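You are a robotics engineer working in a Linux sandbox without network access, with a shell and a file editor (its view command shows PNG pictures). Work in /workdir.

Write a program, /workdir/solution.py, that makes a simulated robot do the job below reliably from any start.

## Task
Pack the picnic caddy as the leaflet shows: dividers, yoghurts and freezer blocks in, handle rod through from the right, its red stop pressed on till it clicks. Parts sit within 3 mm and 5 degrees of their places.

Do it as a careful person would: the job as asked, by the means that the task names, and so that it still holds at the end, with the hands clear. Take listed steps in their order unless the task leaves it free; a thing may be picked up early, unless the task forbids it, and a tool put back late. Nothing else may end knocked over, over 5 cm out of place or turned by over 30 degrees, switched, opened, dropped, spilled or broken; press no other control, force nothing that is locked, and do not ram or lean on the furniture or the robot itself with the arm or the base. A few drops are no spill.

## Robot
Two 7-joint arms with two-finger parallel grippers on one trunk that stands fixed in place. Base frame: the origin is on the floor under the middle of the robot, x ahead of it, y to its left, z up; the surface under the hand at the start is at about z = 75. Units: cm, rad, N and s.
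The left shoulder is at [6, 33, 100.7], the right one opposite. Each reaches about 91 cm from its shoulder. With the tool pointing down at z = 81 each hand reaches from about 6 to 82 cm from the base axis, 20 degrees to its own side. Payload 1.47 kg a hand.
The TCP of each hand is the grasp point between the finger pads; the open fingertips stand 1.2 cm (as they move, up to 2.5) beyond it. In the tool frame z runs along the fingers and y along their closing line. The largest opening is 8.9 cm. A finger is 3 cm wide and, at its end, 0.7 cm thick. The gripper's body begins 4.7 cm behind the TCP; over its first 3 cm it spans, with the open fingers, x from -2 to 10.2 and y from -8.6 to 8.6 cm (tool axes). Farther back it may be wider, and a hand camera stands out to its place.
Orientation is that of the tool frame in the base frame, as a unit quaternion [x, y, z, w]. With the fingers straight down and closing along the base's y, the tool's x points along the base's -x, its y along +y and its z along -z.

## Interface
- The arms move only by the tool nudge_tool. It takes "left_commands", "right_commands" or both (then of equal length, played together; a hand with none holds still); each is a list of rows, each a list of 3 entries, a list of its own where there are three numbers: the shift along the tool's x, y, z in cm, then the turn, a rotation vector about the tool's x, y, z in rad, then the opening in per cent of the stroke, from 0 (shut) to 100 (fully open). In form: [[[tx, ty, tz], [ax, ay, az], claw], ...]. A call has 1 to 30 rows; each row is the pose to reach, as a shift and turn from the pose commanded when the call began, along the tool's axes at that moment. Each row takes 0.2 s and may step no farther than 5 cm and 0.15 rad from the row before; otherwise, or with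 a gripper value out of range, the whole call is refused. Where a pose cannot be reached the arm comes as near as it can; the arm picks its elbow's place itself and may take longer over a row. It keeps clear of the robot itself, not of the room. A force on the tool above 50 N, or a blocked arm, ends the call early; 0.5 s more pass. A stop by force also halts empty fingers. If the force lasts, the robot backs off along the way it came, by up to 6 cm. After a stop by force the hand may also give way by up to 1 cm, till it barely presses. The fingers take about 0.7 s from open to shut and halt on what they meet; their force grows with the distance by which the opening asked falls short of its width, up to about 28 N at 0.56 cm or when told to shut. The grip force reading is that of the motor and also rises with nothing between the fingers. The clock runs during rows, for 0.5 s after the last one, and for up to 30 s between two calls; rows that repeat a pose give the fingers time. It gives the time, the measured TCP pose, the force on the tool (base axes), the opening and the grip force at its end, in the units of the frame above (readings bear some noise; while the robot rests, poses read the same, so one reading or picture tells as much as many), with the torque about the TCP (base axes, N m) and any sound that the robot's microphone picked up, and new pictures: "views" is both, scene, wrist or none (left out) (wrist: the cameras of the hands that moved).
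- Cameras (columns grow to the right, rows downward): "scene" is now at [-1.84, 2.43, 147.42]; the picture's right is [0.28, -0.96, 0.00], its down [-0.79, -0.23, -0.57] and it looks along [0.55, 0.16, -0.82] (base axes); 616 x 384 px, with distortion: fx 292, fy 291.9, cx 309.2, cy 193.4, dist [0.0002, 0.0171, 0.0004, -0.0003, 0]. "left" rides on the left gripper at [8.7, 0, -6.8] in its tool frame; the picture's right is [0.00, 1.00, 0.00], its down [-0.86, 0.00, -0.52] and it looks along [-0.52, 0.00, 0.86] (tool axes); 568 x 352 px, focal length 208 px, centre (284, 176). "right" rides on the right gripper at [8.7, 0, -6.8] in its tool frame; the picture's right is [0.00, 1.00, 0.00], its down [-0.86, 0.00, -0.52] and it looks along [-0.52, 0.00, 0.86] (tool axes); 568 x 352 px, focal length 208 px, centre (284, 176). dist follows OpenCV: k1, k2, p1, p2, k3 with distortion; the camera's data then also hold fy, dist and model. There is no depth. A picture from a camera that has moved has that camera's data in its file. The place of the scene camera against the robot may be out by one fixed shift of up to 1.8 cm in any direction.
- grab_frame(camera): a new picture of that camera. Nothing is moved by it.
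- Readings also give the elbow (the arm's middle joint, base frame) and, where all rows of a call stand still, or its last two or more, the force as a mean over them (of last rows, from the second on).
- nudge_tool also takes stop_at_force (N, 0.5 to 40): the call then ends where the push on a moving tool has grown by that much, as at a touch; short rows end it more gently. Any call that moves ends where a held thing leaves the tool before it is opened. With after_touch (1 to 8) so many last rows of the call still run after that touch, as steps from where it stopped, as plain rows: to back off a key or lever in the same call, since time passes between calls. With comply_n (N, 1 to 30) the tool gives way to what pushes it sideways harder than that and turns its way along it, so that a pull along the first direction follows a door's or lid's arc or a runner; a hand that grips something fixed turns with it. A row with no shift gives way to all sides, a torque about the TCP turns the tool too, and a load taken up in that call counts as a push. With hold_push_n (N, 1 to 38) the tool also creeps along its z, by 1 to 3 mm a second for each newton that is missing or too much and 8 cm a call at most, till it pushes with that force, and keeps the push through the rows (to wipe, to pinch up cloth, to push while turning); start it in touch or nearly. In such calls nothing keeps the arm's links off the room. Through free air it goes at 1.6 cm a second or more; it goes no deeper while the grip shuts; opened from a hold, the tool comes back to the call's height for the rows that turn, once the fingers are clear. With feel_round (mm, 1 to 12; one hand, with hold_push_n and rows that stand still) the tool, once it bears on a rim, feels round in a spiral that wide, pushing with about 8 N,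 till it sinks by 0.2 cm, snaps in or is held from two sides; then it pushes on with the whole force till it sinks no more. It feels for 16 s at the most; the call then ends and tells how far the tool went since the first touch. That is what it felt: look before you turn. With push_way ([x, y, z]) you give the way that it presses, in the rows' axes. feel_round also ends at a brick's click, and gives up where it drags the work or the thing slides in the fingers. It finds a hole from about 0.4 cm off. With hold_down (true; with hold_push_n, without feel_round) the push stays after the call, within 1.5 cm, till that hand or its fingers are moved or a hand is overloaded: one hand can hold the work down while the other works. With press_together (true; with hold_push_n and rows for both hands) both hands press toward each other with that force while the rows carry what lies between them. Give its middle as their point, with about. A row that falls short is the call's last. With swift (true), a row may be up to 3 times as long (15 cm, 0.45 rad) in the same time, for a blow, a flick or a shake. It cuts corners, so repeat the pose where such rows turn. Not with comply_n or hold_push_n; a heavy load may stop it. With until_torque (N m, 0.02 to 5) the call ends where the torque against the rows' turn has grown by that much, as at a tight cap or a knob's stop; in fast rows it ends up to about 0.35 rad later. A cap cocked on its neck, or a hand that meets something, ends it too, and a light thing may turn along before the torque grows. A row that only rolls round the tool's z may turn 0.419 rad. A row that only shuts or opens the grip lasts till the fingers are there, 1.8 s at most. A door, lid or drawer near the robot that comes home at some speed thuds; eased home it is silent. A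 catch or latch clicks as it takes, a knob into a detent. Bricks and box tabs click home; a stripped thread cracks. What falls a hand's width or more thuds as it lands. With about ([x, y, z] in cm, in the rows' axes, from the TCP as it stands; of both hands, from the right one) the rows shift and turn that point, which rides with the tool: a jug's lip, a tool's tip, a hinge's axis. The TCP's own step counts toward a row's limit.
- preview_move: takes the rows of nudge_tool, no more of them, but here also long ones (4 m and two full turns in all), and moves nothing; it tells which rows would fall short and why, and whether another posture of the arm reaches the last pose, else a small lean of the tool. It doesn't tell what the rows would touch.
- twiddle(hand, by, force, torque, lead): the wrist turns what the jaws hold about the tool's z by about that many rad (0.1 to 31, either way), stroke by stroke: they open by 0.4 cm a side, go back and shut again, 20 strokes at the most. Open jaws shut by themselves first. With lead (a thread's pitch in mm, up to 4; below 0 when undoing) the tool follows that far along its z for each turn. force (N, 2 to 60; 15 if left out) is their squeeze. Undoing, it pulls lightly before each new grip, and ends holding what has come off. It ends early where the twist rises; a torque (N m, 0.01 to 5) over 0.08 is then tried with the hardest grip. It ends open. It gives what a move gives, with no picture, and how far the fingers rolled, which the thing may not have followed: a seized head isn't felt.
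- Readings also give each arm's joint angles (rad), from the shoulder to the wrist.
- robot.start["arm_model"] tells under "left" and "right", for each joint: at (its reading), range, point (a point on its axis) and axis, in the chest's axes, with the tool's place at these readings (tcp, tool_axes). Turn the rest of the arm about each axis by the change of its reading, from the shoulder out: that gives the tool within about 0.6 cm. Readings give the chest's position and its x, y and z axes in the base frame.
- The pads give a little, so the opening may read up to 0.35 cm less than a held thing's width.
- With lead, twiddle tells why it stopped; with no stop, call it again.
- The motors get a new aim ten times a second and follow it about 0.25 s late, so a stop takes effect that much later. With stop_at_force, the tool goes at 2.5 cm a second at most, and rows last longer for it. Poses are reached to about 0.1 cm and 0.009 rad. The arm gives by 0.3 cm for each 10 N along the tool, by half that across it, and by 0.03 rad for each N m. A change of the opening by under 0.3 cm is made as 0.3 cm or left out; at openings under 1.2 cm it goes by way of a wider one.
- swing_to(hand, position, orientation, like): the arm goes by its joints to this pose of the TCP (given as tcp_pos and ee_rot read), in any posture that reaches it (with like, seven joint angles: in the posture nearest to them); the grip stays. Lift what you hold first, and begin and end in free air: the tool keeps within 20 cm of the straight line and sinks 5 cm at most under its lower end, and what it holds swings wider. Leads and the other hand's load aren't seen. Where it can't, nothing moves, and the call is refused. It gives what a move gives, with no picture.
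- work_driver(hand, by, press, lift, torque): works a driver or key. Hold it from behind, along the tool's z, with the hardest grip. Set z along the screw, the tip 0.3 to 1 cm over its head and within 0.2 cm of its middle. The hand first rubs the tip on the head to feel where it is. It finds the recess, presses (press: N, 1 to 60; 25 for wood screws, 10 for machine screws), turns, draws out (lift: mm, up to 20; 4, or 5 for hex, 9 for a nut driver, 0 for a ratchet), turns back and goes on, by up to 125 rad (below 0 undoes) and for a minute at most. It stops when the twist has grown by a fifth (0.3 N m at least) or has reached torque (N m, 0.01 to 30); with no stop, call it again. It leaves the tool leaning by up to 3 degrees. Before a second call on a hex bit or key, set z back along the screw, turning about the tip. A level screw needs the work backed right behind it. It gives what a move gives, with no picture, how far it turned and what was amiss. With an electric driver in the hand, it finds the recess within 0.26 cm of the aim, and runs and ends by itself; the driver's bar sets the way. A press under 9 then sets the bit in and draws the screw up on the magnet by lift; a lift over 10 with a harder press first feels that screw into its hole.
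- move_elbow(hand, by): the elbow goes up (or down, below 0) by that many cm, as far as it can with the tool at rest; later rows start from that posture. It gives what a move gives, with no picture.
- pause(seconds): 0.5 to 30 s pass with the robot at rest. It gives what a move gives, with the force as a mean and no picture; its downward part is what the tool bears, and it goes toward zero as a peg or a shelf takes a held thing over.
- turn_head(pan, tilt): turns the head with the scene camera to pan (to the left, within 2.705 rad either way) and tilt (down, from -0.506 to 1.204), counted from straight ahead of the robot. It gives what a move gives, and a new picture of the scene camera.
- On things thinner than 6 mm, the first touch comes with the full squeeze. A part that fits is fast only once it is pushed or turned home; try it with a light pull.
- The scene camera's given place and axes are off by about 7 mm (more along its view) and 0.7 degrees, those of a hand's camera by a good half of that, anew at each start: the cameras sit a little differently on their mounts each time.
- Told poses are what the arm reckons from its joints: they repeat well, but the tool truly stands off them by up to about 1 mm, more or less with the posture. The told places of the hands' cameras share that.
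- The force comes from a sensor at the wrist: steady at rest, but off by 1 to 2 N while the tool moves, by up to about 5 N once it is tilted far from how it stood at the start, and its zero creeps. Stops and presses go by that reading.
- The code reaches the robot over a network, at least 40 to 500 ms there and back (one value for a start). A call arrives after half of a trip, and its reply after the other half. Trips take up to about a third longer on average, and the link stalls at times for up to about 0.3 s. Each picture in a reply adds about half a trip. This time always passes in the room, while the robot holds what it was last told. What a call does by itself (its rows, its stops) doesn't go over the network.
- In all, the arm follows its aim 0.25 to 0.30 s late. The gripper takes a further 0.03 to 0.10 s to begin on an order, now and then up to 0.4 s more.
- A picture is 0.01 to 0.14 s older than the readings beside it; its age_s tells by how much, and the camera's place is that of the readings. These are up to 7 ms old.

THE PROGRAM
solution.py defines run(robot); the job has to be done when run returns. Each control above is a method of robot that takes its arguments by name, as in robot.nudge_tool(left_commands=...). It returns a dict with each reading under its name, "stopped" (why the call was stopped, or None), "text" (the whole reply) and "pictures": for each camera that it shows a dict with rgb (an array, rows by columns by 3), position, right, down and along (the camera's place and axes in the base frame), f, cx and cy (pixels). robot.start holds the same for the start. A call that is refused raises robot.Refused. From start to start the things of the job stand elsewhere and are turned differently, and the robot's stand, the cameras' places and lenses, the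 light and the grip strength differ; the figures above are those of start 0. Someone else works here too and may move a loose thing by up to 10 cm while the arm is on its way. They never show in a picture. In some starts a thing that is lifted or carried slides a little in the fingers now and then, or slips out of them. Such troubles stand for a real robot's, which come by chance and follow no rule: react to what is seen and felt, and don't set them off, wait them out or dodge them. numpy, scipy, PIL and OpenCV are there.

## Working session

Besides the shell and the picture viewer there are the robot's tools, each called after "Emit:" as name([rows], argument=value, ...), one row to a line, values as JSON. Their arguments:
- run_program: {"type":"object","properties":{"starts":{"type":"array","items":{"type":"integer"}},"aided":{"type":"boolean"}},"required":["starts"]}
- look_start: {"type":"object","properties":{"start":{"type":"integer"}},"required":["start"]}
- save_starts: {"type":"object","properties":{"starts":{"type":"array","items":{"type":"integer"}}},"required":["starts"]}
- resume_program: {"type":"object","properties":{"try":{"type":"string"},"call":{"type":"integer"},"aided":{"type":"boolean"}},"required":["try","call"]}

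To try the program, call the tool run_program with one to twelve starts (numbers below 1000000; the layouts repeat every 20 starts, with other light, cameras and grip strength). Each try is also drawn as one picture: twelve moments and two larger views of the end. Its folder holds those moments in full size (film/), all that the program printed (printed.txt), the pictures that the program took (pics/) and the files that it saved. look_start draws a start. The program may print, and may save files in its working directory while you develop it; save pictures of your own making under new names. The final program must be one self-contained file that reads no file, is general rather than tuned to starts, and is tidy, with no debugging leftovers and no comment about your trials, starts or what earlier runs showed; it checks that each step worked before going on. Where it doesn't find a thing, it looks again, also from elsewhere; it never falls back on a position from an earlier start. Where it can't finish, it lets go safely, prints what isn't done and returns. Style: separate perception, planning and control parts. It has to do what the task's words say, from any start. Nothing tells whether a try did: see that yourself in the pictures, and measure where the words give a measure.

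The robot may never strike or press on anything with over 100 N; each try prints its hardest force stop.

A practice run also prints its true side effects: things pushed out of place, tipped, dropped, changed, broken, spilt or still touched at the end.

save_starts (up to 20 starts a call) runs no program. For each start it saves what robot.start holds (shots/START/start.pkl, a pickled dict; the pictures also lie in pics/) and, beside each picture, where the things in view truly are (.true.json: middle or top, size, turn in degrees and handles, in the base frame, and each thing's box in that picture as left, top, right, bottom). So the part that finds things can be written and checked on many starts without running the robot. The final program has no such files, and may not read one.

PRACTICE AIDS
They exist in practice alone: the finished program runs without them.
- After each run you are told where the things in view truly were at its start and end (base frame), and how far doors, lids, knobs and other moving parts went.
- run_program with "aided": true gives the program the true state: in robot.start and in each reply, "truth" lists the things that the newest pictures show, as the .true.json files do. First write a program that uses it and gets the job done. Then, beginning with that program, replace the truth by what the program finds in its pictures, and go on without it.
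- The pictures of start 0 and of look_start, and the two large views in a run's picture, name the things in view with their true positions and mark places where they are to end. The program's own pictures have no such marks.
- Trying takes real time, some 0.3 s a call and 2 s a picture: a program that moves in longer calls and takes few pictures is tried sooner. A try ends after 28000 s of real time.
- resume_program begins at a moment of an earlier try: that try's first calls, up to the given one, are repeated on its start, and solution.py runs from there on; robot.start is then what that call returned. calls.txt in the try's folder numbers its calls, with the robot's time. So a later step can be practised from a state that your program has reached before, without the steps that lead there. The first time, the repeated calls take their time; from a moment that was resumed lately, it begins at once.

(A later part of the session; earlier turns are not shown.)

View /workdir/m0.png

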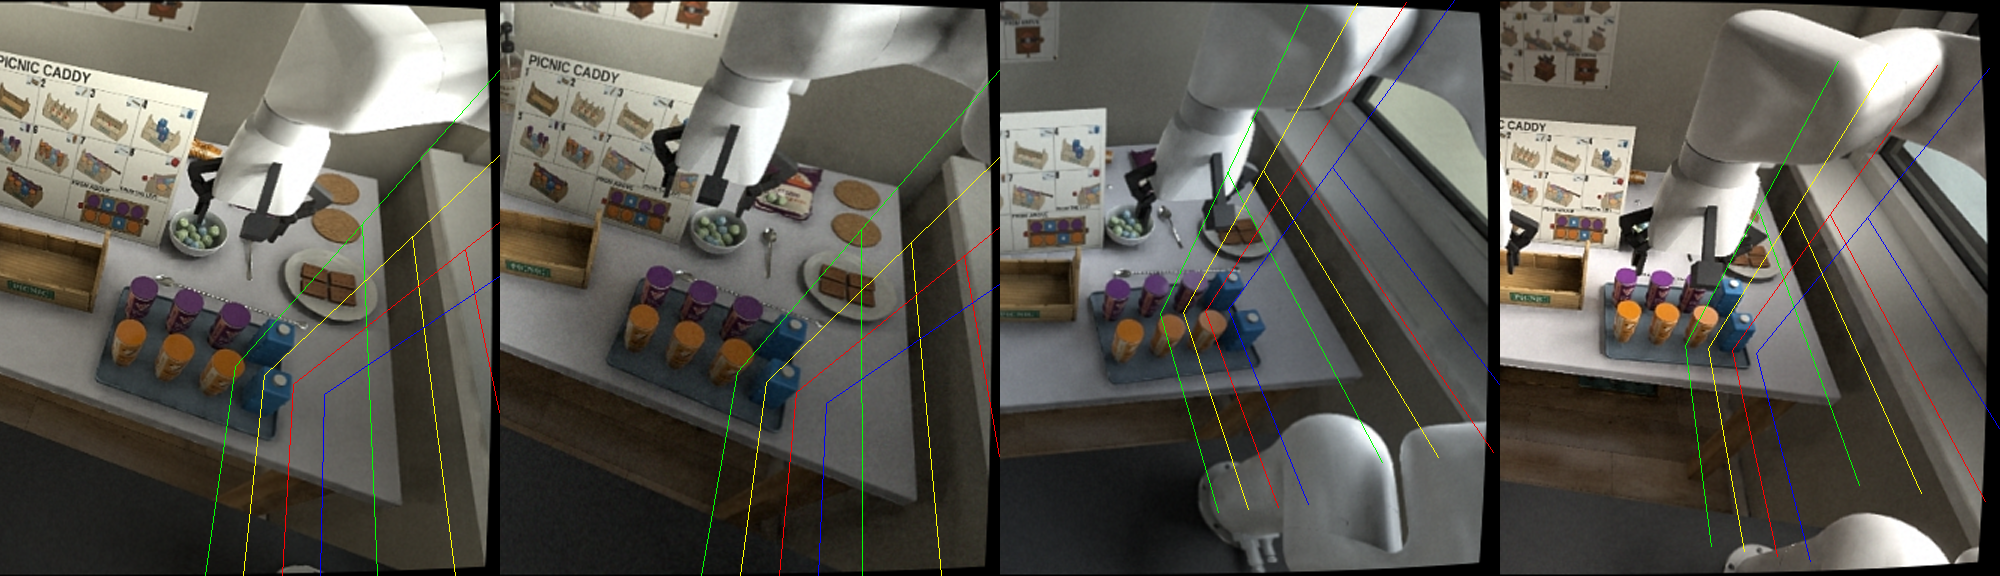

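```bash
cd /workdir && ls && wc -l src/* dev/*.py solution.py && cat dev/build.py
```

```text
dev
m0.png
m1.png
m2.png
old
pics
runs
shots
solution.py
src
start0
summ.py
   198 src/a_geom.py
   141 src/b_kit.py
   273 src/c_fit.py
   182 src/d_find.py
   191 src/d_table.py
   177 src/e_plan.py
   143 src/e_ways.py
   109 src/f_arms.py
   158 src/g_pilot.py
   366 src/h_job.py
    36 dev/ba.py
     4 dev/build.py
    22 dev/c1.py
    10 dev/c10.py
    10 dev/c2.py
    34 dev/c3.py
    18 dev/c4.py
    23 dev/c5.py
    11 dev/c6.py
    25 dev/c7.py
    21 dev/c8.py
    18 dev/c9.py
   101 dev/hooks.py
    60 dev/lib0.py
    66 dev/lib1.py
    10 dev/m1.py
    10 dev/m2.py
    14 dev/m3.py
    29 dev/m4.py
    12 dev/m5.py
    13 dev/m6.py
     5 dev/meas.py
    63 dev/mock.py
    10 dev/mont.py
    19 dev/p1.py
    26 dev/p2.py
    13 dev/p3.py
    19 dev/p4.py
    12 dev/q1.py
    26 dev/r1.py
    20 dev/r2.py
    20 dev/r3.py
     9 dev/reach.py
    16 dev/reach2.py
    23 dev/rect.py
    23 dev/s1.py
    32 dev/t1.py
    40 dev/t2.py
    13 dev/t3.py
    44 dev/t4.py
    18 dev/t5.py
    12 dev/w1.py
  2039 solution.py
  4987 total
import sys,glob
parts=[open(f).read() for f in sorted(glob.glob('/workdir/src/*.py'))]
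parts+=[open('/workdir/dev/'+f).read() for f in sys.argv[1:]]
s=''.join(parts); compile(s,'solution.py','exec'); open('/workdir/solution.py','w').write(s); print(len(s.splitlines()),'lines')
```

```bash
cd /workdir && cat src/a_geom.py src/b_kit.py
```

```text
from collections import namedtuple
from functools import lru_cache, partial
from itertools import product

import cv2
import numpy as np
from scipy.linalg import block_diag
from scipy.ndimage import maximum_filter
from scipy.spatial import ConvexHull
from scipy.spatial.transform import Rotation

# Lengths are in cm and angles in degrees, unless a name or a docstring says otherwise.
# A pose is a 4 x 4 matrix.

# ======================================================================================
# Geometry
# ======================================================================================

X, Y, Z = np.eye(3)


class Trouble(Exception):
    """A step did not work out."""


def unit(v):
    v = np.asarray(v, float)
    return v / np.maximum(np.linalg.norm(v, axis=-1, keepdims=True), 1e-12)


def rotation(vector):
    return Rotation.from_rotvec(np.array(vector, float)).as_matrix()


def rotvec(matrix):
    return Rotation.from_matrix(matrix[:3, :3]).as_rotvec()


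def pose(position=(0, 0, 0), matrix=np.eye(3)):
    result = np.eye(4)
    result[:3, :3], result[:3, 3] = matrix[:3, :3], position
    return result


def shift(x=0.0, y=0.0, z=0.0):
    return pose((x, y, z))


def turn(axis, degrees):
    return pose(matrix=rotation(np.radians(degrees) * np.asarray(axis, float)))


def flat(x, y, z, yaw):
    return shift(x, y, z) @ turn(Z, yaw)


def inverse(frame):
    return pose(-frame[:3, :3].T @ frame[:3, 3], frame[:3, :3].T)


def apply(frame, points):
    return np.asarray(points, float) @ frame[:3, :3].T + frame[:3, 3]


def adjoint(frame):
    """Turns a small shift and turn in a frame's own axes into one in its parent's."""
    axes = frame[:3, :3]
    return np.block([[axes, np.cross(frame[:3, 3], axes.T).T], [np.zeros((3, 3)), axes]])


def moved(frame, offset):
    """The frame shifted along the base's axes."""
    return pose(frame[:3, 3] + offset, frame)


def yaw_of(frame):
    return float(np.degrees(np.arctan2(frame[1, 0], frame[0, 0])))


def wrap(angle, period=360.0):
    return (angle + period / 2) % period - period / 2


def angle_between(a, b):
    return float(np.degrees(np.arccos(np.clip(unit(a) @ unit(b), -1, 1))))


def gap(a, b):
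    """Distance and angle between two poses."""
    return (float(np.linalg.norm(a[:3, 3] - b[:3, 3])),
            float(np.degrees(np.linalg.norm(rotvec(inverse(a) @ b)))))


def box(xs, ys, zs):
    return np.array([(x, y, z) for x in xs for y in ys for z in zs], float)


def ring(radius, z, count):
    angles = np.arange(count) * 2 * np.pi / count
    return np.c_[radius * np.cos(angles), radius * np.sin(angles), np.full(count, z)]


def blunt_box(xs, ys, zs, chamfer):
    inner = [np.array(span) + [chamfer, -chamfer] for span in (xs, ys, zs)]
    return np.vstack([box(xs, *inner[1:]), box(inner[0], ys, inner[2]), box(*inner[:2], zs)])


class Solids:
    """A union of convex solids, each given by its corners."""

    def __init__(self, corners):
        self.corners = [np.asarray(c, float) for c in corners]
        hulls = [np.unique(ConvexHull(c).equations.round(5), axis=0) for c in self.corners]
        self.planes = np.tile([0.0, 0, 0, -1], (len(hulls), max(map(len, hulls)), 1))
        for row, hull in zip(self.planes, hulls):
            row[:len(hull)] = hull
        self.normals = self.planes[..., :3].reshape(-1, 3).T.astype('f4')
        self.low, self.high = np.vstack(self.corners).min(0), np.vstack(self.corners).max(0)

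    def depth(self, points):
        """Roughly the signed distance of each point from the surface, below 0 inside."""
        heights = (points @ self.normals).reshape(len(points), *self.planes.shape[:2])
        return (heights + self.planes[..., 3]).max(2).min(1)

    def may_block(self, eye, points):
        """Whether the line from the eye to each point passes through the bounding box."""
        crossings = (np.array([self.low, self.high]) - eye)[:, None] / (points - eye + 1e-9)
        return np.maximum(crossings.min(0).max(1), 0) < np.minimum(crossings.max(0).min(1), 1)

    def blocks(self, eye, points, margin=0.08):
        """Whether the line from the eye to each point passes through a solid."""
        rays = (points - eye).astype('f4')
        rate = (rays @ self.normals).reshape(len(points), *self.planes.shape[:2])
        rate[rate == 0] = 1e-9
        crossing = -(self.planes[..., :3] @ eye + self.planes[..., 3]).astype('f4') / rate
        enter = np.where(rate < 0, crossing, 0).max(2)
        leave = np.where(rate > 0, crossing, 1).min(2)
        length = np.linalg.norm(rays, axis=1)[:, None]
        return ((np.minimum(leave, 1) - np.maximum(enter, 0)) * length > margin).any(1)


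class Shape(Solids):
    """Solids together with points along the edges that a camera can see."""

    def __init__(self, corners, spacing=0.4, rims=(), profile=None):
        super().__init__(corners)
        self.profile, self.spacing = profile, spacing
        found = [] if profile is not None else [self._sharp_edges()]
        for radius, frame in rims:
            circle = ring(radius, 0, max(16, int(2 * np.pi * radius / spacing)))
            found.append((apply(frame, circle), unit(np.cross(Z, circle)) @ frame[:3, :3].T))
        self.points, self.tangents = (np.vstack(part) for part in zip(*found))
        self.skeleton = np.vstack([self.points, *self.corners])

    def _sharp_edges(self):
        points, tangents = [], []
        for corners in self.corners:
            hull = ConvexHull(corners)
            for face, neighbours in enumerate(hull.neighbors):
                for other in neighbours[neighbours > face]:
                    if hull.equations[face, :3] @ hull.equations[other, :3] < 0.999:
                        a, b = corners[np.intersect1d(hull.simplices[face], hull.simplices[other])]
                        count = max(1, round(np.linalg.norm(b - a) / self.spacing))
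                        points.append(a + np.outer((np.arange(count) + 0.5) / count, b - a))
                        tangents.append(np.tile(unit(b - a), (count, 1)))
        points, tangents = np.vstack(points), np.vstack(tangents)
        across = unit(np.cross(tangents, [0.31, 0.57, 0.76]))
        filled = np.mean([self.depth(points + 0.02 * (c * across + s * np.cross(tangents, across))) < 0
                          for c, s, _ in ring(1, 0, 20)], axis=0)
        return points[filled < 0.42], tangents[filled < 0.42]

    def edges(self, eye):
        """Edge points and their tangents, with the outline of a round shape seen from the eye."""
        points, tangents = [self.points], [self.tangents]
        profile = self.profile or []
        for (r0, z0), (r1, z1) in zip(profile, profile[1:]):
            if z1 - z0 < 0.3:
                continue
            cosine = (r0 + (r1 - r0) / (z1 - z0) * (eye[2] - z0)) / max(np.hypot(*eye[:2]), 1e-6)
            if abs(cosine) >= 1:
                continue
            count = max(1, round((z1 - z0) / self.spacing))
            for side in (-1, 1):
                angle = np.arctan2(eye[1], eye[0]) + side * np.arccos(cosine)
                out = np.array([np.cos(angle), np.sin(angle), 0])
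                a, b = r0 * out + z0 * Z, r1 * out + z1 * Z
                points.append(a + np.outer((np.arange(count) + 0.5) / count, b - a))
                tangents.append(np.tile(unit(b - a), (count, 1)))
        return np.vstack(points), np.vstack(tangents)


def turned_shape(profile, rims, spacing):
    """A shape that is round about its z axis, from (radius, height) pairs."""
    slices = [np.vstack([ring(r0, z0, 16), ring(r1, z1, 16)])
              for (r0, z0), (r1, z1) in zip(profile, profile[1:]) if z1 > z0]
    circles = [(profile[i][0], shift(z=profile[i][1])) for i in rims]
    return Shape(slices, spacing, circles, profile)


# ======================================================================================
# The kit and the gripper
# ======================================================================================
# The caddy's frame lies on the table under its middle: x to the right and y to the back,
# for someone who faces its label. Every part's frame lies in the part's middle.

CADDY_HALF_LENGTH, CADDY_HALF_WIDTH = 12.14, 6.24
GABLE_INSIDE, WALL_INSIDE, LINER = 11.49, 5.75, 0.3
WALL_TOP, FLOOR_TOP = 5.48, 0.7
GROOVE_WIDTH, GROOVES = 0.6, (-5.68, 0.0, 5.68)
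HOLE_HEIGHT, HOLE_RADIUS, CADDY_HEIGHT = 14.04, 0.74, 15.8
DIVIDER_HEIGHT, DIVIDER_THICKNESS = 4.8, 0.5
ROD_TIP, ROD_SHOULDER, ROD_NECK, ROD_END = -13.5, -12.4, 12.1, 13.5
TABLE_TOP, TRAY_FLOOR, TRAY_RIM = 75.0, 0.4, 1.2


def caddy_shape():
    half, wide, slot = CADDY_HALF_LENGTH, CADDY_HALF_WIDTH, GROOVE_WIDTH / 2
    ear = [(1.72, 11.0)] + [(1.72 * c, CADDY_HEIGHT - 1.72 * (1 - s)) for c, s, _ in ring(1, 0, 24)[:7]]
    roof = [(wide, 0), (wide, 5.83), (1.7, 12.28)]
    corners = [box((-half, half), (-wide, wide), (0, FLOOR_TOP))]
    holes = []
    stops = [-GABLE_INSIDE - slot, *GROOVES, GABLE_INSIDE + slot]
    for s in (-1, 1):
        faces = (s * GABLE_INSIDE, s * half)
        for outline in (roof, ear):
            corners.append([(x, t * y, z) for x in faces for y, z in outline for t in (-1, 1)])
        holes += [(HOLE_RADIUS, shift(x, 0, HOLE_HEIGHT) @ turn(Y, 90)) for x in faces]
        corners.append(box((-half, half), (s * WALL_INSIDE, s * wide), (0, WALL_TOP)))
        for a, b in zip(stops, stops[1:]):
            corners.append(box((a + slot, b - slot), (s * (WALL_INSIDE - LINER), s * WALL_INSIDE),
                               (0, WALL_TOP)))
        for t in (-1, 1):
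            corners.append(box((s * (GABLE_INSIDE - LINER), s * GABLE_INSIDE),
                               (t * slot, t * WALL_INSIDE), (0, WALL_TOP)))
    return Shape(corners, 0.5, holes)


def divider_shape(length, slots, side):
    """A plate along x, with slots from its middle to its upper (side 1) or lower edge."""
    faces, edge, slot = np.array([-0.5, 0.5]) * DIVIDER_THICKNESS, side * DIVIDER_HEIGHT / 2, 0.29
    stops = [-length / 2 - slot, *slots, length / 2 + slot]
    teeth = [box((a + slot, b - slot), faces, (0, edge)) for a, b in zip(stops, stops[1:])]
    return Shape([box((-length / 2, length / 2), faces, (0, -edge))] + teeth, 0.3)


def tray_shape():
    outline = [(15 - 1.2 * (1 - c), 10.5 - 1.2 * (1 - s)) for c, s, _ in ring(1, 0, 12)[:4]]
    floor = [(i * x, j * y, z) for x, y in outline for i in (-1, 1) for j in (-1, 1) for z in (0, TRAY_FLOOR)]
    rims = [box((-14, 14), (s * 10.1, s * 10.5), (0, TRAY_RIM)) for s in (-1, 1)]
    rims += [box((s * 14.6, s * 15), (-9.5, 9.5), (0, TRAY_RIM)) for s in (-1, 1)]
    return Shape([floor] + rims, 1.0)


YOGHURT = turned_shape([(1.72, -4.9), (1.86, -3.65), (2.24, -1.75), (2.19, -0.2), (2.37, 4.0), (2.35, 4.9)],
                       (0, 5), 0.4)
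SHAPES = {
    'caddy': caddy_shape(),
    'tray': tray_shape(),
    'backdrop': Shape([box((-80, 80), (22.0, 26), (0, 18)), box((-80, 80), (25.5, 45), (0, 28))], 20),
    'short divider': divider_shape(11.4, (0.0,), 1),
    'long divider': divider_shape(22.8, GROOVES, -1),
    'freezer block': Shape([blunt_box((-2.17, 2.17), (-2.17, 2.17), (-4.85, 3.97), 0.24),
                            np.vstack([ring(0.88, 3.9, 12), ring(0.88, 4.85, 12)])], 0.45),
    'grape yoghurt': YOGHURT,
    'orange yoghurt': YOGHURT,
    'rod': turned_shape([(0.3, ROD_TIP), (0.41, ROD_TIP + 0.12), (0.41, ROD_SHOULDER), (0.55, ROD_SHOULDER),
                         (0.675, ROD_SHOULDER + 0.13), (0.675, ROD_NECK), (1.125, ROD_NECK),
                         (1.125, ROD_END - 0.35), (0.8, ROD_END)], (0, 1, 4, 6, 7, 8), 0.3),
    'stop': turned_shape([(1.15, -0.9), (1.15, 0.62), (0.87, 0.9)], (0, 1, 2), 0.2),
}

WIDTHS = {'caddy': 0.8, 'short divider': 0.5, 'long divider': 0.5, 'freezer block': 4.34,
          'grape yoghurt': 4.55, 'orange yoghurt': 4.65, 'rod': 1.35, 'stop': 2.3}
COUNTS = {'freezer block': 2, 'grape yoghurt': 3, 'orange yoghurt': 3, 'long divider': 1, 'short divider': 3,
          'rod': 1, 'stop': 1}


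def cell(kind, column, row):
    return shift(5.68 * (column - 2.5), 2.84 * row, FLOOR_TOP - SHAPES[kind].low[2])


def rod_place(tip):
    """The rod's pose in line with the holes, with its tip at this x."""
    return shift(tip - ROD_TIP, 0, HOLE_HEIGHT) @ turn(Y, 90)


def stop_place(short):
    """The stop's pose in line with the threaded rod, this far short of home."""
    return shift(ROD_SHOULDER + 0.04 - 0.9 - short, 0, HOLE_HEIGHT - 0.065) @ turn(Y, -90)


BACK, FRONT = 1, -1
DIVIDERS = ([('short divider', flat(x, 0, FLOOR_TOP + DIVIDER_HEIGHT / 2, 90)) for x in GROOVES]
            + [('long divider', shift(z=FLOOR_TOP + DIVIDER_HEIGHT / 2))])
ITEMS = [(kind, cell(kind, column, row)) for kind, row, columns in (
    ('freezer block', BACK, (2,)), ('freezer block', FRONT, (3,)),
    ('grape yoghurt', BACK, (1, 3, 4)), ('orange yoghurt', FRONT, (1, 2, 4))) for column in columns]
ROD_HOME, STOP_HOME = rod_place(CADDY_HALF_LENGTH - ROD_NECK + ROD_TIP), stop_place(0)

FULL_OPENING = 8.89
PAD_HALF_WIDTH, PAD_THICKNESS, PAD_LENGTH = 1.5, 0.65, 3.8
PAD_MIDDLE = 1.6 * Z
CAMERA_PLACE = np.array([8.7, 0, -6.8])


def fingertip(opening):
    """How far the fingertips stand beyond the TCP; they swing on links."""
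    return float(np.sqrt(5.5 ** 2 - (opening / 2 - 0.9) ** 2) - 2.95)


def gripper_corners(opening):
    """The gripper in its tool frame: the two pads first, the camera last."""
    half, tip = opening / 2, fingertip(opening)
    knuckle, knuckle_z = np.interp(opening, (0, 2.5, 5.2, 8.9), (5.1, 5.9, 6.9, 8.3)), -3.7 - 0.35 * opening
    pads, links = [], []
    for s in (-1, 1):
        pads.append(box((-PAD_HALF_WIDTH, PAD_HALF_WIDTH), (s * half, s * (half + PAD_THICKNESS)),
                        (tip - PAD_LENGTH, tip)))
        links.append(box((-0.85, 0.85), (s * (half + 0.3), s * (half + 1.3)), (tip - 4.5, tip - 1.0)))
        outline = [(half + 0.3, tip - 3.8), (half + 1.7, tip - 3.8), (knuckle, knuckle_z),
                   (4.5, -8.5), (1.5, -8.5), (0.9 + 0.3 * half, -4.7)]
        links.append([(x, s * y, z) for y, z in outline for x in (-1.3, 1.3)])
    body = np.vstack([box((-2.3, 2.9), (-5, 5), (-4.7,)), box((-3.6, 3.6), (-5, 5), (-11, -16))])
    return pads + links + [body, box((-5.5, -2), (-2, 2), (-7.5, -12)), box((6.5, 10.2), (-2, 2), (-6.2, -9.5))]


WRIST = box((-4.5, 4.5), (-4.5, 4.5), (-16, -28))


@lru_cache(None)
def gripper_shape(opening):
    """The gripper with the wrist behind it."""
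    return Shape(gripper_corners(opening) + [WRIST], 0.5)


def arm_solids(tool, opening, elbow, with_camera):
    """A gripper and the forearm that leads to it, in the tool frame."""
    forearm = np.vstack([joint + box(*[(-6, 6)] * 3) for joint in (-25 * Z, apply(inverse(tool), elbow))])
    return Solids(gripper_corners(opening)[:None if with_camera else -1] + [WRIST, forearm])
```

```bash
cd /workdir && cat src/c_fit.py src/d_find.py
```

```text
# ======================================================================================
# Perception: cameras and model fitting
# ======================================================================================

HANDS = ('left', 'right')
OPPONENT = np.array([[0.33, 0.34, 0.33], [0.8, -0.8, 0.0], [0.4, 0.4, -0.8]], 'f4')


class Mount:
    """What is known of one camera: the error of its told place, and its colour cast."""

    def __init__(self, spread):
        self.error = np.eye(4)
        self.spread = np.array(spread, float)
        self.gains = np.ones(3, 'f4')


class View:
    """One picture, with the camera's pose and the state of both hands."""

    def __init__(self, name, picture, mount, tools, openings, elbows):
        self.name, self.mount, self.tools = name, mount, tools
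        self.rgb = np.asarray(picture['rgb'])
        axes = np.array([picture[key] for key in ('right', 'down', 'along')], float).T
        self.told = pose(picture['position'], Rotation.from_matrix(axes).as_matrix())
        self.focal = np.array([picture['f'], picture.get('fy', picture['f'])], float)
        self.centre = np.array([picture['cx'], picture['cy']], float) - 0.5
        if picture.get('dist') is not None:
            lens = np.array([[self.focal[0], 0, self.centre[0]], [0, self.focal[1], self.centre[1]], [0, 0, 1]])
            self.rgb = cv2.undistort(self.rgb, lens, np.array(picture['dist'], float))
        self.size = np.array(self.rgb.shape[1::-1])
        self.colours = self.rgb.astype('f4') @ OPPONENT.T
        self.wobble = np.eye(4)
        self.arms = [(arm_solids(tools[hand], openings[hand], elbows[hand], hand != name), tools[hand])
                     for hand in HANDS]

    @property
    def camera(self):
        return self.told @ self.mount.error @ self.wobble

    def project(self, points):
        """Pixels of points in the base frame, and whether they fall inside the picture."""
        local = apply(inverse(self.camera), points)
        pixels = local[..., :2] / np.maximum(local[..., 2:], 0.1) * self.focal + self.centre
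        inside = (local[..., 2] > 1) & ((pixels > 3) & (pixels < self.size - 4)).all(-1)
        return pixels, inside

    def rays(self, pixels):
        local = (np.asarray(pixels, float) - self.centre) / self.focal
        return np.concatenate([local, np.ones_like(local[..., :1])], -1) @ self.camera[:3, :3].T

    def on_level(self, pixels, height):
        """Where the pixels' rays meet a horizontal plane."""
        rays, eye = self.rays(pixels), self.camera[:3, 3]
        return eye + rays * ((height - eye[2]) / np.minimum(rays[..., 2:], -1e-3))


class Body:
    """A thing with a pose: in the base frame, a hand's tool frame or another body's frame."""

    def __init__(self, kind, frame, carrier=None):
        self.kind, self.shape, self.pose, self.carrier = kind, SHAPES[kind], frame, carrier
        self.support, self.shown, self.origin = 0.0, False, frame

    def at(self, tools=None):
        """The pose in the base frame, with the hands at these poses."""
        if self.carrier in HANDS:
            return tools[self.carrier] @ self.pose
        return self.carrier.at(tools) @ self.pose if self.carrier else self.pose

    def stiffness(self, spread):
        """Inverse covariance in the body's axes, of a spread in its carrier's axes.

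        A held body turns about the pads, any other about its own origin. A round one keeps its spin.
        """
        pivot = PAD_MIDDLE if self.carrier in HANDS else self.pose[:3, 3]
        rates = adjoint(shift(*-pivot) @ self.pose) / spread[:, None]
        return rates.T @ rates + np.diag([0, 0, 0, 0, 0, 1e7 * bool(self.shape.profile)])


def sample(image, pixels):
    pixels = pixels.astype('f4')
    return cv2.remap(image, pixels[..., 0], pixels[..., 1], cv2.INTER_LINEAR)


def holder(body):
    """The hand that carries a body, if any."""
    return holder(body.carrier) if isinstance(body.carrier, Body) else body.carrier


def hidden(view, points, others, margin=0.08):
    """Which points in the base frame lie behind an arm or one of the bodies."""
    result = np.zeros(len(points), bool)
    eye = view.camera[:3, 3]
    for solids, frame in view.arms + [(body.shape, body.at(view.tools)) for body in others]:
        back = inverse(frame)
        local_eye, local = apply(back, eye), apply(back, points)
        near = ~result & solids.may_block(local_eye, local)
        if near.any():
            result[near] = solids.blocks(local_eye, local[near], margin)
    return result


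class Trace:
    """The edge points of a body that one view shows."""

    def __init__(self, view, body, others):
        self.view, self.body = view, body
        frame, eye = body.at(view.tools), view.camera[:3, 3]
        local_eye = apply(inverse(frame), eye)
        points, tangents = body.shape.edges(local_eye)
        keep = view.project(apply(frame, points))[1]
        keep[keep] = ~body.shape.blocks(local_eye, points[keep])
        points, tangents = points[keep], tangents[keep]
        rays = points - local_eye
        sideways = unit(np.cross(rays, tangents)) * np.linalg.norm(rays, axis=1)[:, None] / view.focal[0]
        keep = np.abs((unit(rays) * tangents).sum(1)) < 0.97
        for offset in (-2, 2):
            keep &= ~hidden(view, apply(frame, points + offset * sideways), others, 0.3)
        covered = [body.shape.blocks(local_eye, local_eye + 3 * (rays + offset * sideways), 0.0)
                   for offset in (-0.7, 0.7)]
        tangents = np.where((covered[1] & ~covered[0])[:, None], -tangents, tangents)
        self.points, self.tangents = points[keep], tangents[keep]
        self.outline = (covered[0] != covered[1])[keep]

    def place(self):
        """Camera-frame points, pixels and pixel normals, which point outward on the outline."""
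        view = self.view
        frame = inverse(view.camera) @ self.body.at(view.tools)
        local = apply(frame, self.points)
        normals = unit(np.cross(local, self.tangents @ frame[:3, :3].T)[:, :2])
        return local, local[:, :2] / local[:, 2:] * view.focal + view.centre, normals, frame

    def measure(self, reach):
        """Look along each normal for the edge; keep where it is and how distinct."""
        _, pixels, normals, _ = self.place()
        step = 0.5 if reach < 5 else 1.0
        offsets = np.arange(-np.ceil(reach / step) - 2, np.ceil(reach / step) + 3) * step
        along = normals[:, ::-1] * [1, -1]
        profile = 0
        for tap in (-1.2, 0, 1.2):
            at = ((pixels + tap * along)[:, None] + offsets[:, None] * normals[:, None]).astype('f4')
            profile = profile + cv2.remap(self.view.colours, at[..., 0], at[..., 1], cv2.INTER_CUBIC,
                                          borderMode=cv2.BORDER_REPLICATE) / 3
        slope = np.linalg.norm(profile[:, 2:] - profile[:, :-2], axis=2) / (2 * step)
        before, middle, after = slope[:, :-2], slope[:, 1:-1], slope[:, 2:]
        peaks = np.where((middle >= before) & (middle > after), middle, 0)
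        best = (peaks * np.exp(-0.5 * (offsets[2:-2] / (0.6 * reach)) ** 2)).argmax(1)
        a, b, c = (values[np.arange(len(best)), best] for values in (before, peaks, after))
        found = offsets[2:-2][best] + step * np.clip(0.5 * (a - c) / np.minimum(a - 2 * b + c, -1e-6), -0.5, 0.5)
        self.targets = pixels + found[:, None] * normals
        self.strength = b ** 2 / (b ** 2 + 8.0 ** 2)

    def linearise(self):
        """Residuals in pixels, and their rates for a small motion of the body and of the camera."""
        local, pixels, normals, frame = self.place()
        lateral = normals * self.view.focal / local[:, 2:]
        rate = np.c_[lateral, -(lateral * local[:, :2]).sum(1) / local[:, 2]]
        turned = rate @ frame[:3, :3]
        return (((self.targets - pixels) * normals).sum(1),
                np.c_[turned, np.cross(self.points, turned)], -np.c_[rate, np.cross(local, rate)])


def spreads(x, y, z, about_x, about_y, about_z):
    return np.array([x, y, z, *np.radians([about_x, about_y, about_z])])


VIEW_WOBBLE = spreads(0.05, 0.05, 0.05, 0.1, 0.1, 0.1)


def fit(views, free, others=(), mounts=(), reaches=(4, 3, 2, 2, 1.5)):
    """Move bodies, and camera mounts, till the bodies' edges lie on those in the views.

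    free maps each body to how far it may be from its present pose, along and about its
    carrier's axes. Each body's support becomes the share of its outline that was found in place.
    """
    slots = ([(body, 'pose', body.stiffness(spread)) for body, spread in free.items()]
             + [(mount, 'error', np.diag(mount.spread ** -2)) for mount in mounts]
             + [(view, 'wobble', np.diag(VIEW_WOBBLE ** -2)) for view in views])
    index = {id(owner): np.arange(6 * i, 6 * i + 6) for i, (owner, _, _) in enumerate(slots)}
    for view in views:
        view.wobble = np.eye(4)
    origins = [np.eye(4) if field == 'error' else getattr(owner, field) for owner, field, _ in slots]
    stiffness = block_diag(*[block for _, _, block in slots])
    everything = list(dict.fromkeys([*free, *others]))
    for reach in reaches:
        traces = [Trace(view, body, [other for other in everything if other is not body])
                  for view in views for body in free]
        traces = [trace for trace in traces if len(trace.points) > 3]
        for trace in traces:
            trace.measure(reach)
        for scale in (0.6 * reach, 0.3 * reach, 0.25 * reach):
            strays = [inverse(origin) @ getattr(owner, field) for origin, (owner, field, _) in zip(origins, slots)]
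            matrix = stiffness.copy()
            vector = -stiffness @ np.concatenate([np.r_[stray[:3, 3], rotvec(stray)] for stray in strays])
            for trace in traces:
                residual, by_body, by_camera = trace.linearise()
                weight = trace.strength * np.where(trace.outline, 1.0, 0.4) / (1 + (residual / scale) ** 2)
                terms = [(trace.body, by_body), (trace.view, by_camera), (trace.view.mount, by_camera),
                         (trace.body.carrier, by_body @ adjoint(inverse(trace.body.pose)))]
                columns = np.concatenate([index[id(owner)] for owner, _ in terms if id(owner) in index])
                rates = np.hstack([rate for owner, rate in terms if id(owner) in index])
                matrix[np.ix_(columns, columns)] += rates.T @ (weight[:, None] * rates)
                vector[columns] += rates.T @ (weight * residual)
            for (owner, field, _), step in zip(slots, np.linalg.solve(matrix, vector).reshape(-1, 6)):
                setattr(owner, field, getattr(owner, field) @ pose(step[:3], rotation(step[3:])))
    for body in free:
        own = [trace for trace in traces if trace.body is body]
        body.support, body.shown = support(own), sum(trace.outline.sum() for trace in own) > 20
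    return traces


def runs_lengthwise(shape, tangents):
    return np.abs(tangents[:, np.argmax(shape.high - shape.low)]) > 0.8


def support(traces):
    """The share of an outline that was found in place.

    Its ends count as much as its long sides, and each view about as much as any other.
    """
    total, weight = 0.0, 1e-6
    for trace in traces:
        hits = (np.abs(trace.linearise()[0]) < 1.0) & (trace.strength > 0.15)
        lengthwise = runs_lengthwise(trace.body.shape, trace.tangents)
        for group in (hits[trace.outline & lengthwise], hits[trace.outline & ~lengthwise]):
            total += group.sum() / (len(group) + 15)
            weight += len(group) / (len(group) + 15)
    return float(total / weight)


def edge_maps(view, blur):
    """For each of eight directions, how distinct an edge across it lies within so many pixels."""
    colours = cv2.GaussianBlur(view.colours, (0, 0), 0.8)
    across, down = (cv2.Sobel(colours, -1, dx, 1 - dx, scale=0.125) for dx in (1, 0))
    whole = (across ** 2 + down ** 2).sum(2) + 1e-6
    maps = []
    for c, s, _ in ring(1, 0, 16)[:8]:
        share = ((c * across + s * down) ** 2).sum(2)
        maps.append(cv2.dilate((share / (share + 5.0 ** 2) * (share / whole) ** 3).astype('f4'),
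                               np.ones((2 * blur + 1,) * 2)))
    return np.array(maps)


def scan(views, body, others, count=3):
    """The likeliest poses of a body that slid and turned a little: on the table, or between the pads."""
    plane = shift(*PAD_MIDDLE) @ turn(X, 90) if body.carrier in HANDS else pose(body.pose[:3, 3])
    in_plane = inverse(plane) @ body.pose
    radius = np.linalg.norm(apply(in_plane, body.shape.skeleton)[:, :2], axis=1).max()
    spins = body.shape.profile and abs(in_plane[2, 2]) > 0.95
    angles = np.linspace(-24, 24, 2 * round(1.7 * radius) + 1) if not spins else [0.0]
    slides = np.stack(np.meshgrid(*[np.linspace(-2, 2, 21)] * 2, [0], indexing='ij'), -1).reshape(-1, 3)
    scores = np.zeros((len(angles), len(slides)))
    for view in views:
        trace, frame = Trace(view, body, others), body.at(view.tools) @ inverse(in_plane)
        if trace.outline.sum() < 10:
            continue
        maps = edge_maps(view, int(np.ceil(0.1 * view.focal[0] / gap(frame, view.camera)[0])))
        points, tangents = trace.points[trace.outline], trace.tangents[trace.outline]
        lengthwise = runs_lengthwise(body.shape, tangents)
        weights = 1 / (np.where(lengthwise, lengthwise.sum(), (~lengthwise).sum()) + 15)
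        for row, angle in zip(scores, angles):
            turned = frame @ turn(Z, angle) @ in_plane
            ways = view.project(apply(turned, points + 0.1 * tangents))[0] - view.project(apply(turned, points))[0]
            directions = np.round(np.arctan2(ways[:, 0], -ways[:, 1]) * 8 / np.pi).astype(int) % 8
            pixels, inside = view.project(apply(turned, points) + (slides @ frame[:3, :3].T)[:, None])
            columns, lines = np.moveaxis(np.where(inside[..., None], pixels.round(), 0).astype(int), -1, 0)
            row += (maps[directions, lines, columns] * inside) @ weights
    scores = scores.reshape(len(angles), 21, 21)
    peaks = np.argwhere(scores >= maximum_filter(scores, 5))
    return [plane @ shift(*slides[21 * i + j]) @ turn(Z, angles[k]) @ in_plane
            for k, i, j in sorted(peaks, key=lambda peak: -scores[tuple(peak)])[:count]]


# ======================================================================================
# Perception: finding things by their colour and shape
# ======================================================================================

# Hue and its tolerance, then the least and the greatest depth of colour, against the table's white.
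TINTS = {
    'tray': (150, 30, 0.07, 0.28),
    'caddy': (-63, 9, 0.27, 0.75),
    'label': (-130, 30, 0.14, 1.0),
    'short divider': (-72, 10, 0.14, 0.40),
    'long divider': (-72, 10, 0.14, 0.40),
    'freezer block': (148, 16, 0.28, 2.0),
    'grape yoghurt': (24, 38, 0.14, 2.0),
    'orange yoghurt': (-57, 15, 0.22, 2.0),
    'rod': (-43, 12, 0.22, 0.65),
    'stop': (-6, 12, 0.5, 2.0),
}
YAW_STEPS = {'tray': 3, 'caddy': 5, 'short divider': 6, 'long divider': 3, 'rod': 2.5}
ON_A_TRAY = ('freezer block', 'grape yoghurt', 'orange yoghurt', 'short divider')
UPSIDE_DOWN = turn(X, 180)
RESTING = spreads(0.6, 0.6, 0.04, 0.2, 0.2, 4)
PROPPED = spreads(0.6, 0.6, 0.6, 4, 4, 4)


def pixel_grid(view):
    return np.stack(np.meshgrid(*map(np.arange, view.size)), -1)


def balance_white(view):
    """Take the camera's colour cast from the bright, nearly grey pixels at the table's level."""
    spots = view.on_level(pixel_grid(view)[::3, ::3], TABLE_TOP)
    colours = view.rgb[::3, ::3][(np.abs(spots[..., :2] - [42, 15]) < [20, 50]).all(-1)].astype('f4')
    colours = colours[(colours.max(1) < 250) & (colours.min(1) > 0.8 * colours.max(1))]
    if len(colours) > 100:
        colours = colours[colours.sum(1) >= np.median(colours.sum(1))]
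        view.mount.gains = np.median(colours.mean(1, keepdims=True) / colours, axis=0)


def likeness(view, kind):
    """How much each pixel has the colour of a kind of thing, from 0 to 1."""
    logs = np.log(cv2.GaussianBlur(view.rgb.astype('f4'), (0, 0), 0.7) * view.mount.gains + 12)
    red, blue = logs[..., 0] - logs[..., 1], logs[..., 2] - logs[..., 1]
    hue, tolerance, least, greatest = TINTS[kind]
    depth = np.hypot(red, blue)
    margins = ((tolerance - np.abs(wrap(np.degrees(np.arctan2(blue, red)) - hue))) / 6,
               (depth - least) / 0.05, (greatest - depth) / 0.1)
    return np.clip(np.minimum.reduce(margins) + 0.5, 0, 1)


def uncovered(view, bodies):
    """1 for the pixels that show neither an arm nor one of the bodies, else 0."""
    mask = np.ones(view.rgb.shape[:2], 'f4')
    for solids, frame in view.arms + [(body.shape, body.at(view.tools)) for body in bodies]:
        for corners in solids.corners:
            points = apply(frame, corners)
            if (apply(inverse(view.camera), points)[:, 2] > 0.5).all():
                cv2.fillConvexPoly(mask, cv2.convexHull(view.project(points)[0].round().astype(np.int32)), 0.0)
    return cv2.erode(mask, np.ones((3, 3)))


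def attitudes(kind, fallen):
    """The ways, up to a half turn, in which a kind of thing stands or lies."""
    if kind == 'rod' or fallen:
        tipped = turn(X if 'divider' in kind else Y, 90)
        return [turn(Z, yaw) @ tipped for yaw in np.arange(0, 180, YAW_STEPS.get(kind, 12))]
    if kind == 'freezer block':
        return [turn(Z, yaw) for yaw in range(0, 90, 10)]
    return [turn(Z, yaw) for yaw in np.arange(0, 180, YAW_STEPS.get(kind, 180))]


def probes(shape, attitude, cell):
    """The pose of a shape at rest on a level, points inside it, and points just beside it.

    The points crowd toward the ends, since only those tell where a long thing lies along its length.
    """
    corners = apply(attitude, np.vstack(shape.corners))
    frame = moved(attitude, -corners[:, 2].min() * Z)
    random = np.random.default_rng(0)
    points = shape.low + (shape.high - shape.low) * random.beta(0.6, 0.6, (8000, 3))
    inside = apply(frame, points[shape.depth(points) < 0][:round(400 * cell ** 1.5 + 50)])
    beside = inside.copy()
    for index, point in enumerate(beside):
        axis, side = index % 2, index % 4 // 2 * 2 - 1
        point[axis] = side * (np.abs(corners[:, axis]).max() + random.uniform(1, 3.5) * cell)
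    return frame, inside, beside


def candidates(kind, views, area, known, fallen, count):
    """The likeliest poses within an area, given by its corners, from where the views show the colour."""
    shape, cell = SHAPES[kind], 0.8 if kind in ('tray', 'caddy') else 0.4
    rim = int(np.linalg.norm(np.maximum(-shape.low, shape.high)[:2 if kind == 'tray' else 3]) / cell) + 8
    xs, ys = (np.arange(low - rim * cell, high + rim * cell, cell) for low, high in zip(*area))
    grid = np.stack(np.meshgrid(xs, ys, [TABLE_TOP + TRAY_FLOOR], indexing='ij'), -1)[:, :, 0]
    alike = [body for body in known if abs(TINTS[body.kind][0] - TINTS[kind][0]) < 32 and body.kind != 'tray' or body.kind == kind]
    maps = []
    for view in views:
        seen = uncovered(view, alike)
        for cover in ON_A_TRAY if kind == 'tray' else ():
            seen *= 1 - cv2.dilate(likeness(view, cover), np.ones((3, 3)))
        maps.append(np.dstack([likeness(view, kind) * seen, seen]))

    @lru_cache(None)
    def level(height):
        layers = []
        for view, image in zip(views, maps):
            points = grid + height * cell * Z
            pixels, inside = view.project(points)
            nearness = 30 ** 2 / ((points - view.camera[:3, 3]) ** 2).sum(-1)
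            layers.append(sample(image, pixels) * (inside * nearness)[..., None])
        like, seen = np.moveaxis(sum(layers), -1, 0)
        return (like + 0.005) / (seen + 0.025)

    def mean_at(points):
        return sum(level(k)[rim + i:len(xs) - rim + i, rim + j:len(ys) - rim + j]
                   for i, j, k in np.round(points / cell).astype(int)) / len(points)

    turns = attitudes(kind, fallen)
    frame, inside, beside = probes(shape, turns[0], cell)
    spins = [attitude @ inverse(turns[0]) for attitude in turns]
    scores = np.array([mean_at(apply(spin, inside)) - 0.7 * mean_at(apply(spin, beside)) for spin in spins])
    best = scores.max(0)
    peaks = np.argwhere((best >= cv2.dilate(best, np.ones((7, 7)))) & (best > max(0.15, 0.4 * best.max())))
    peaks = sorted(peaks, key=lambda peak: -best[tuple(peak)])[:count]
    return [(float(best[i, j]), moved(spins[scores[:, i, j].argmax()] @ frame, grid[rim + i, rim + j] - TRAY_FLOOR * Z))
            for i, j in peaks]


def floor_under(frame, known):
    """The height of the tray or the table under a pose."""
    on_tray = any((np.abs(apply(inverse(body.pose), frame[:3, 3])) < body.shape.high)[:2].all()
                  for body in known if body.kind == 'tray')
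    return TABLE_TOP + TRAY_FLOOR * on_tray


def overlap(body, others):
    """Whether a body takes up room that one of the others has."""
    points = probes(body.shape, np.eye(4), 0.4)[1] + body.shape.low[2] * Z
    return any(np.mean(other.shape.depth(apply(inverse(other.at()) @ body.at(), points)) < 0) > 0.06
               for other in others if other.kind != 'tray' and not holder(other))


def variants(kind, fallen):
    """Changes of a pose that its colour alone hardly tells apart."""
    changes = [np.eye(4)]
    if kind == 'freezer block' and not fallen:
        changes += [turn(Z, 30), turn(Z, -30)]
    elif kind == 'rod' or 'divider' in kind:
        changes += [pose(step * (Z if kind == 'rod' else X)) for step in (-1.1, 1.1)]
    if fallen or kind in ('rod', 'stop'):
        changes += [change @ UPSIDE_DOWN for change in changes]
    return changes


def find(kind, views, area, known, count, fallen=False):
    """Up to count further bodies of a kind that the views show within an area."""
    options = []
    for score, frame in candidates(kind, views, area, known, fallen, count + 2):
        if kind != 'tray':
            frame = moved(frame, (floor_under(frame, known) - TABLE_TOP) * Z)
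        for variant in variants(kind, fallen):
            body = Body(kind, frame @ variant)
            near = sorted(views, key=lambda view: -fame(view, body))[:4]
            fit(near, {body: PROPPED if fallen or kind == 'rod' else RESTING}, known, reaches=(8, 5, 3, 2))
            options.append((score + body.support - 0.1 * (body.pose[2, 2] < -0.9), body))
    found = []
    for merit, body in sorted(options, key=lambda option: -option[0]):
        if merit > 0.85 and len(found) < count and not overlap(body, known + found):
            found.append(body)
    return found


def fame(view, body):
    """How large and how whole a view would show a body."""
    frame = body.at(view.tools)
    inside = view.project(apply(frame, body.shape.skeleton))[1]
    return inside.mean() / np.linalg.norm(frame[:3, 3] - view.camera[:3, 3])


def stands(body):
    return abs(body.pose[2, 2]) > 0.9
```

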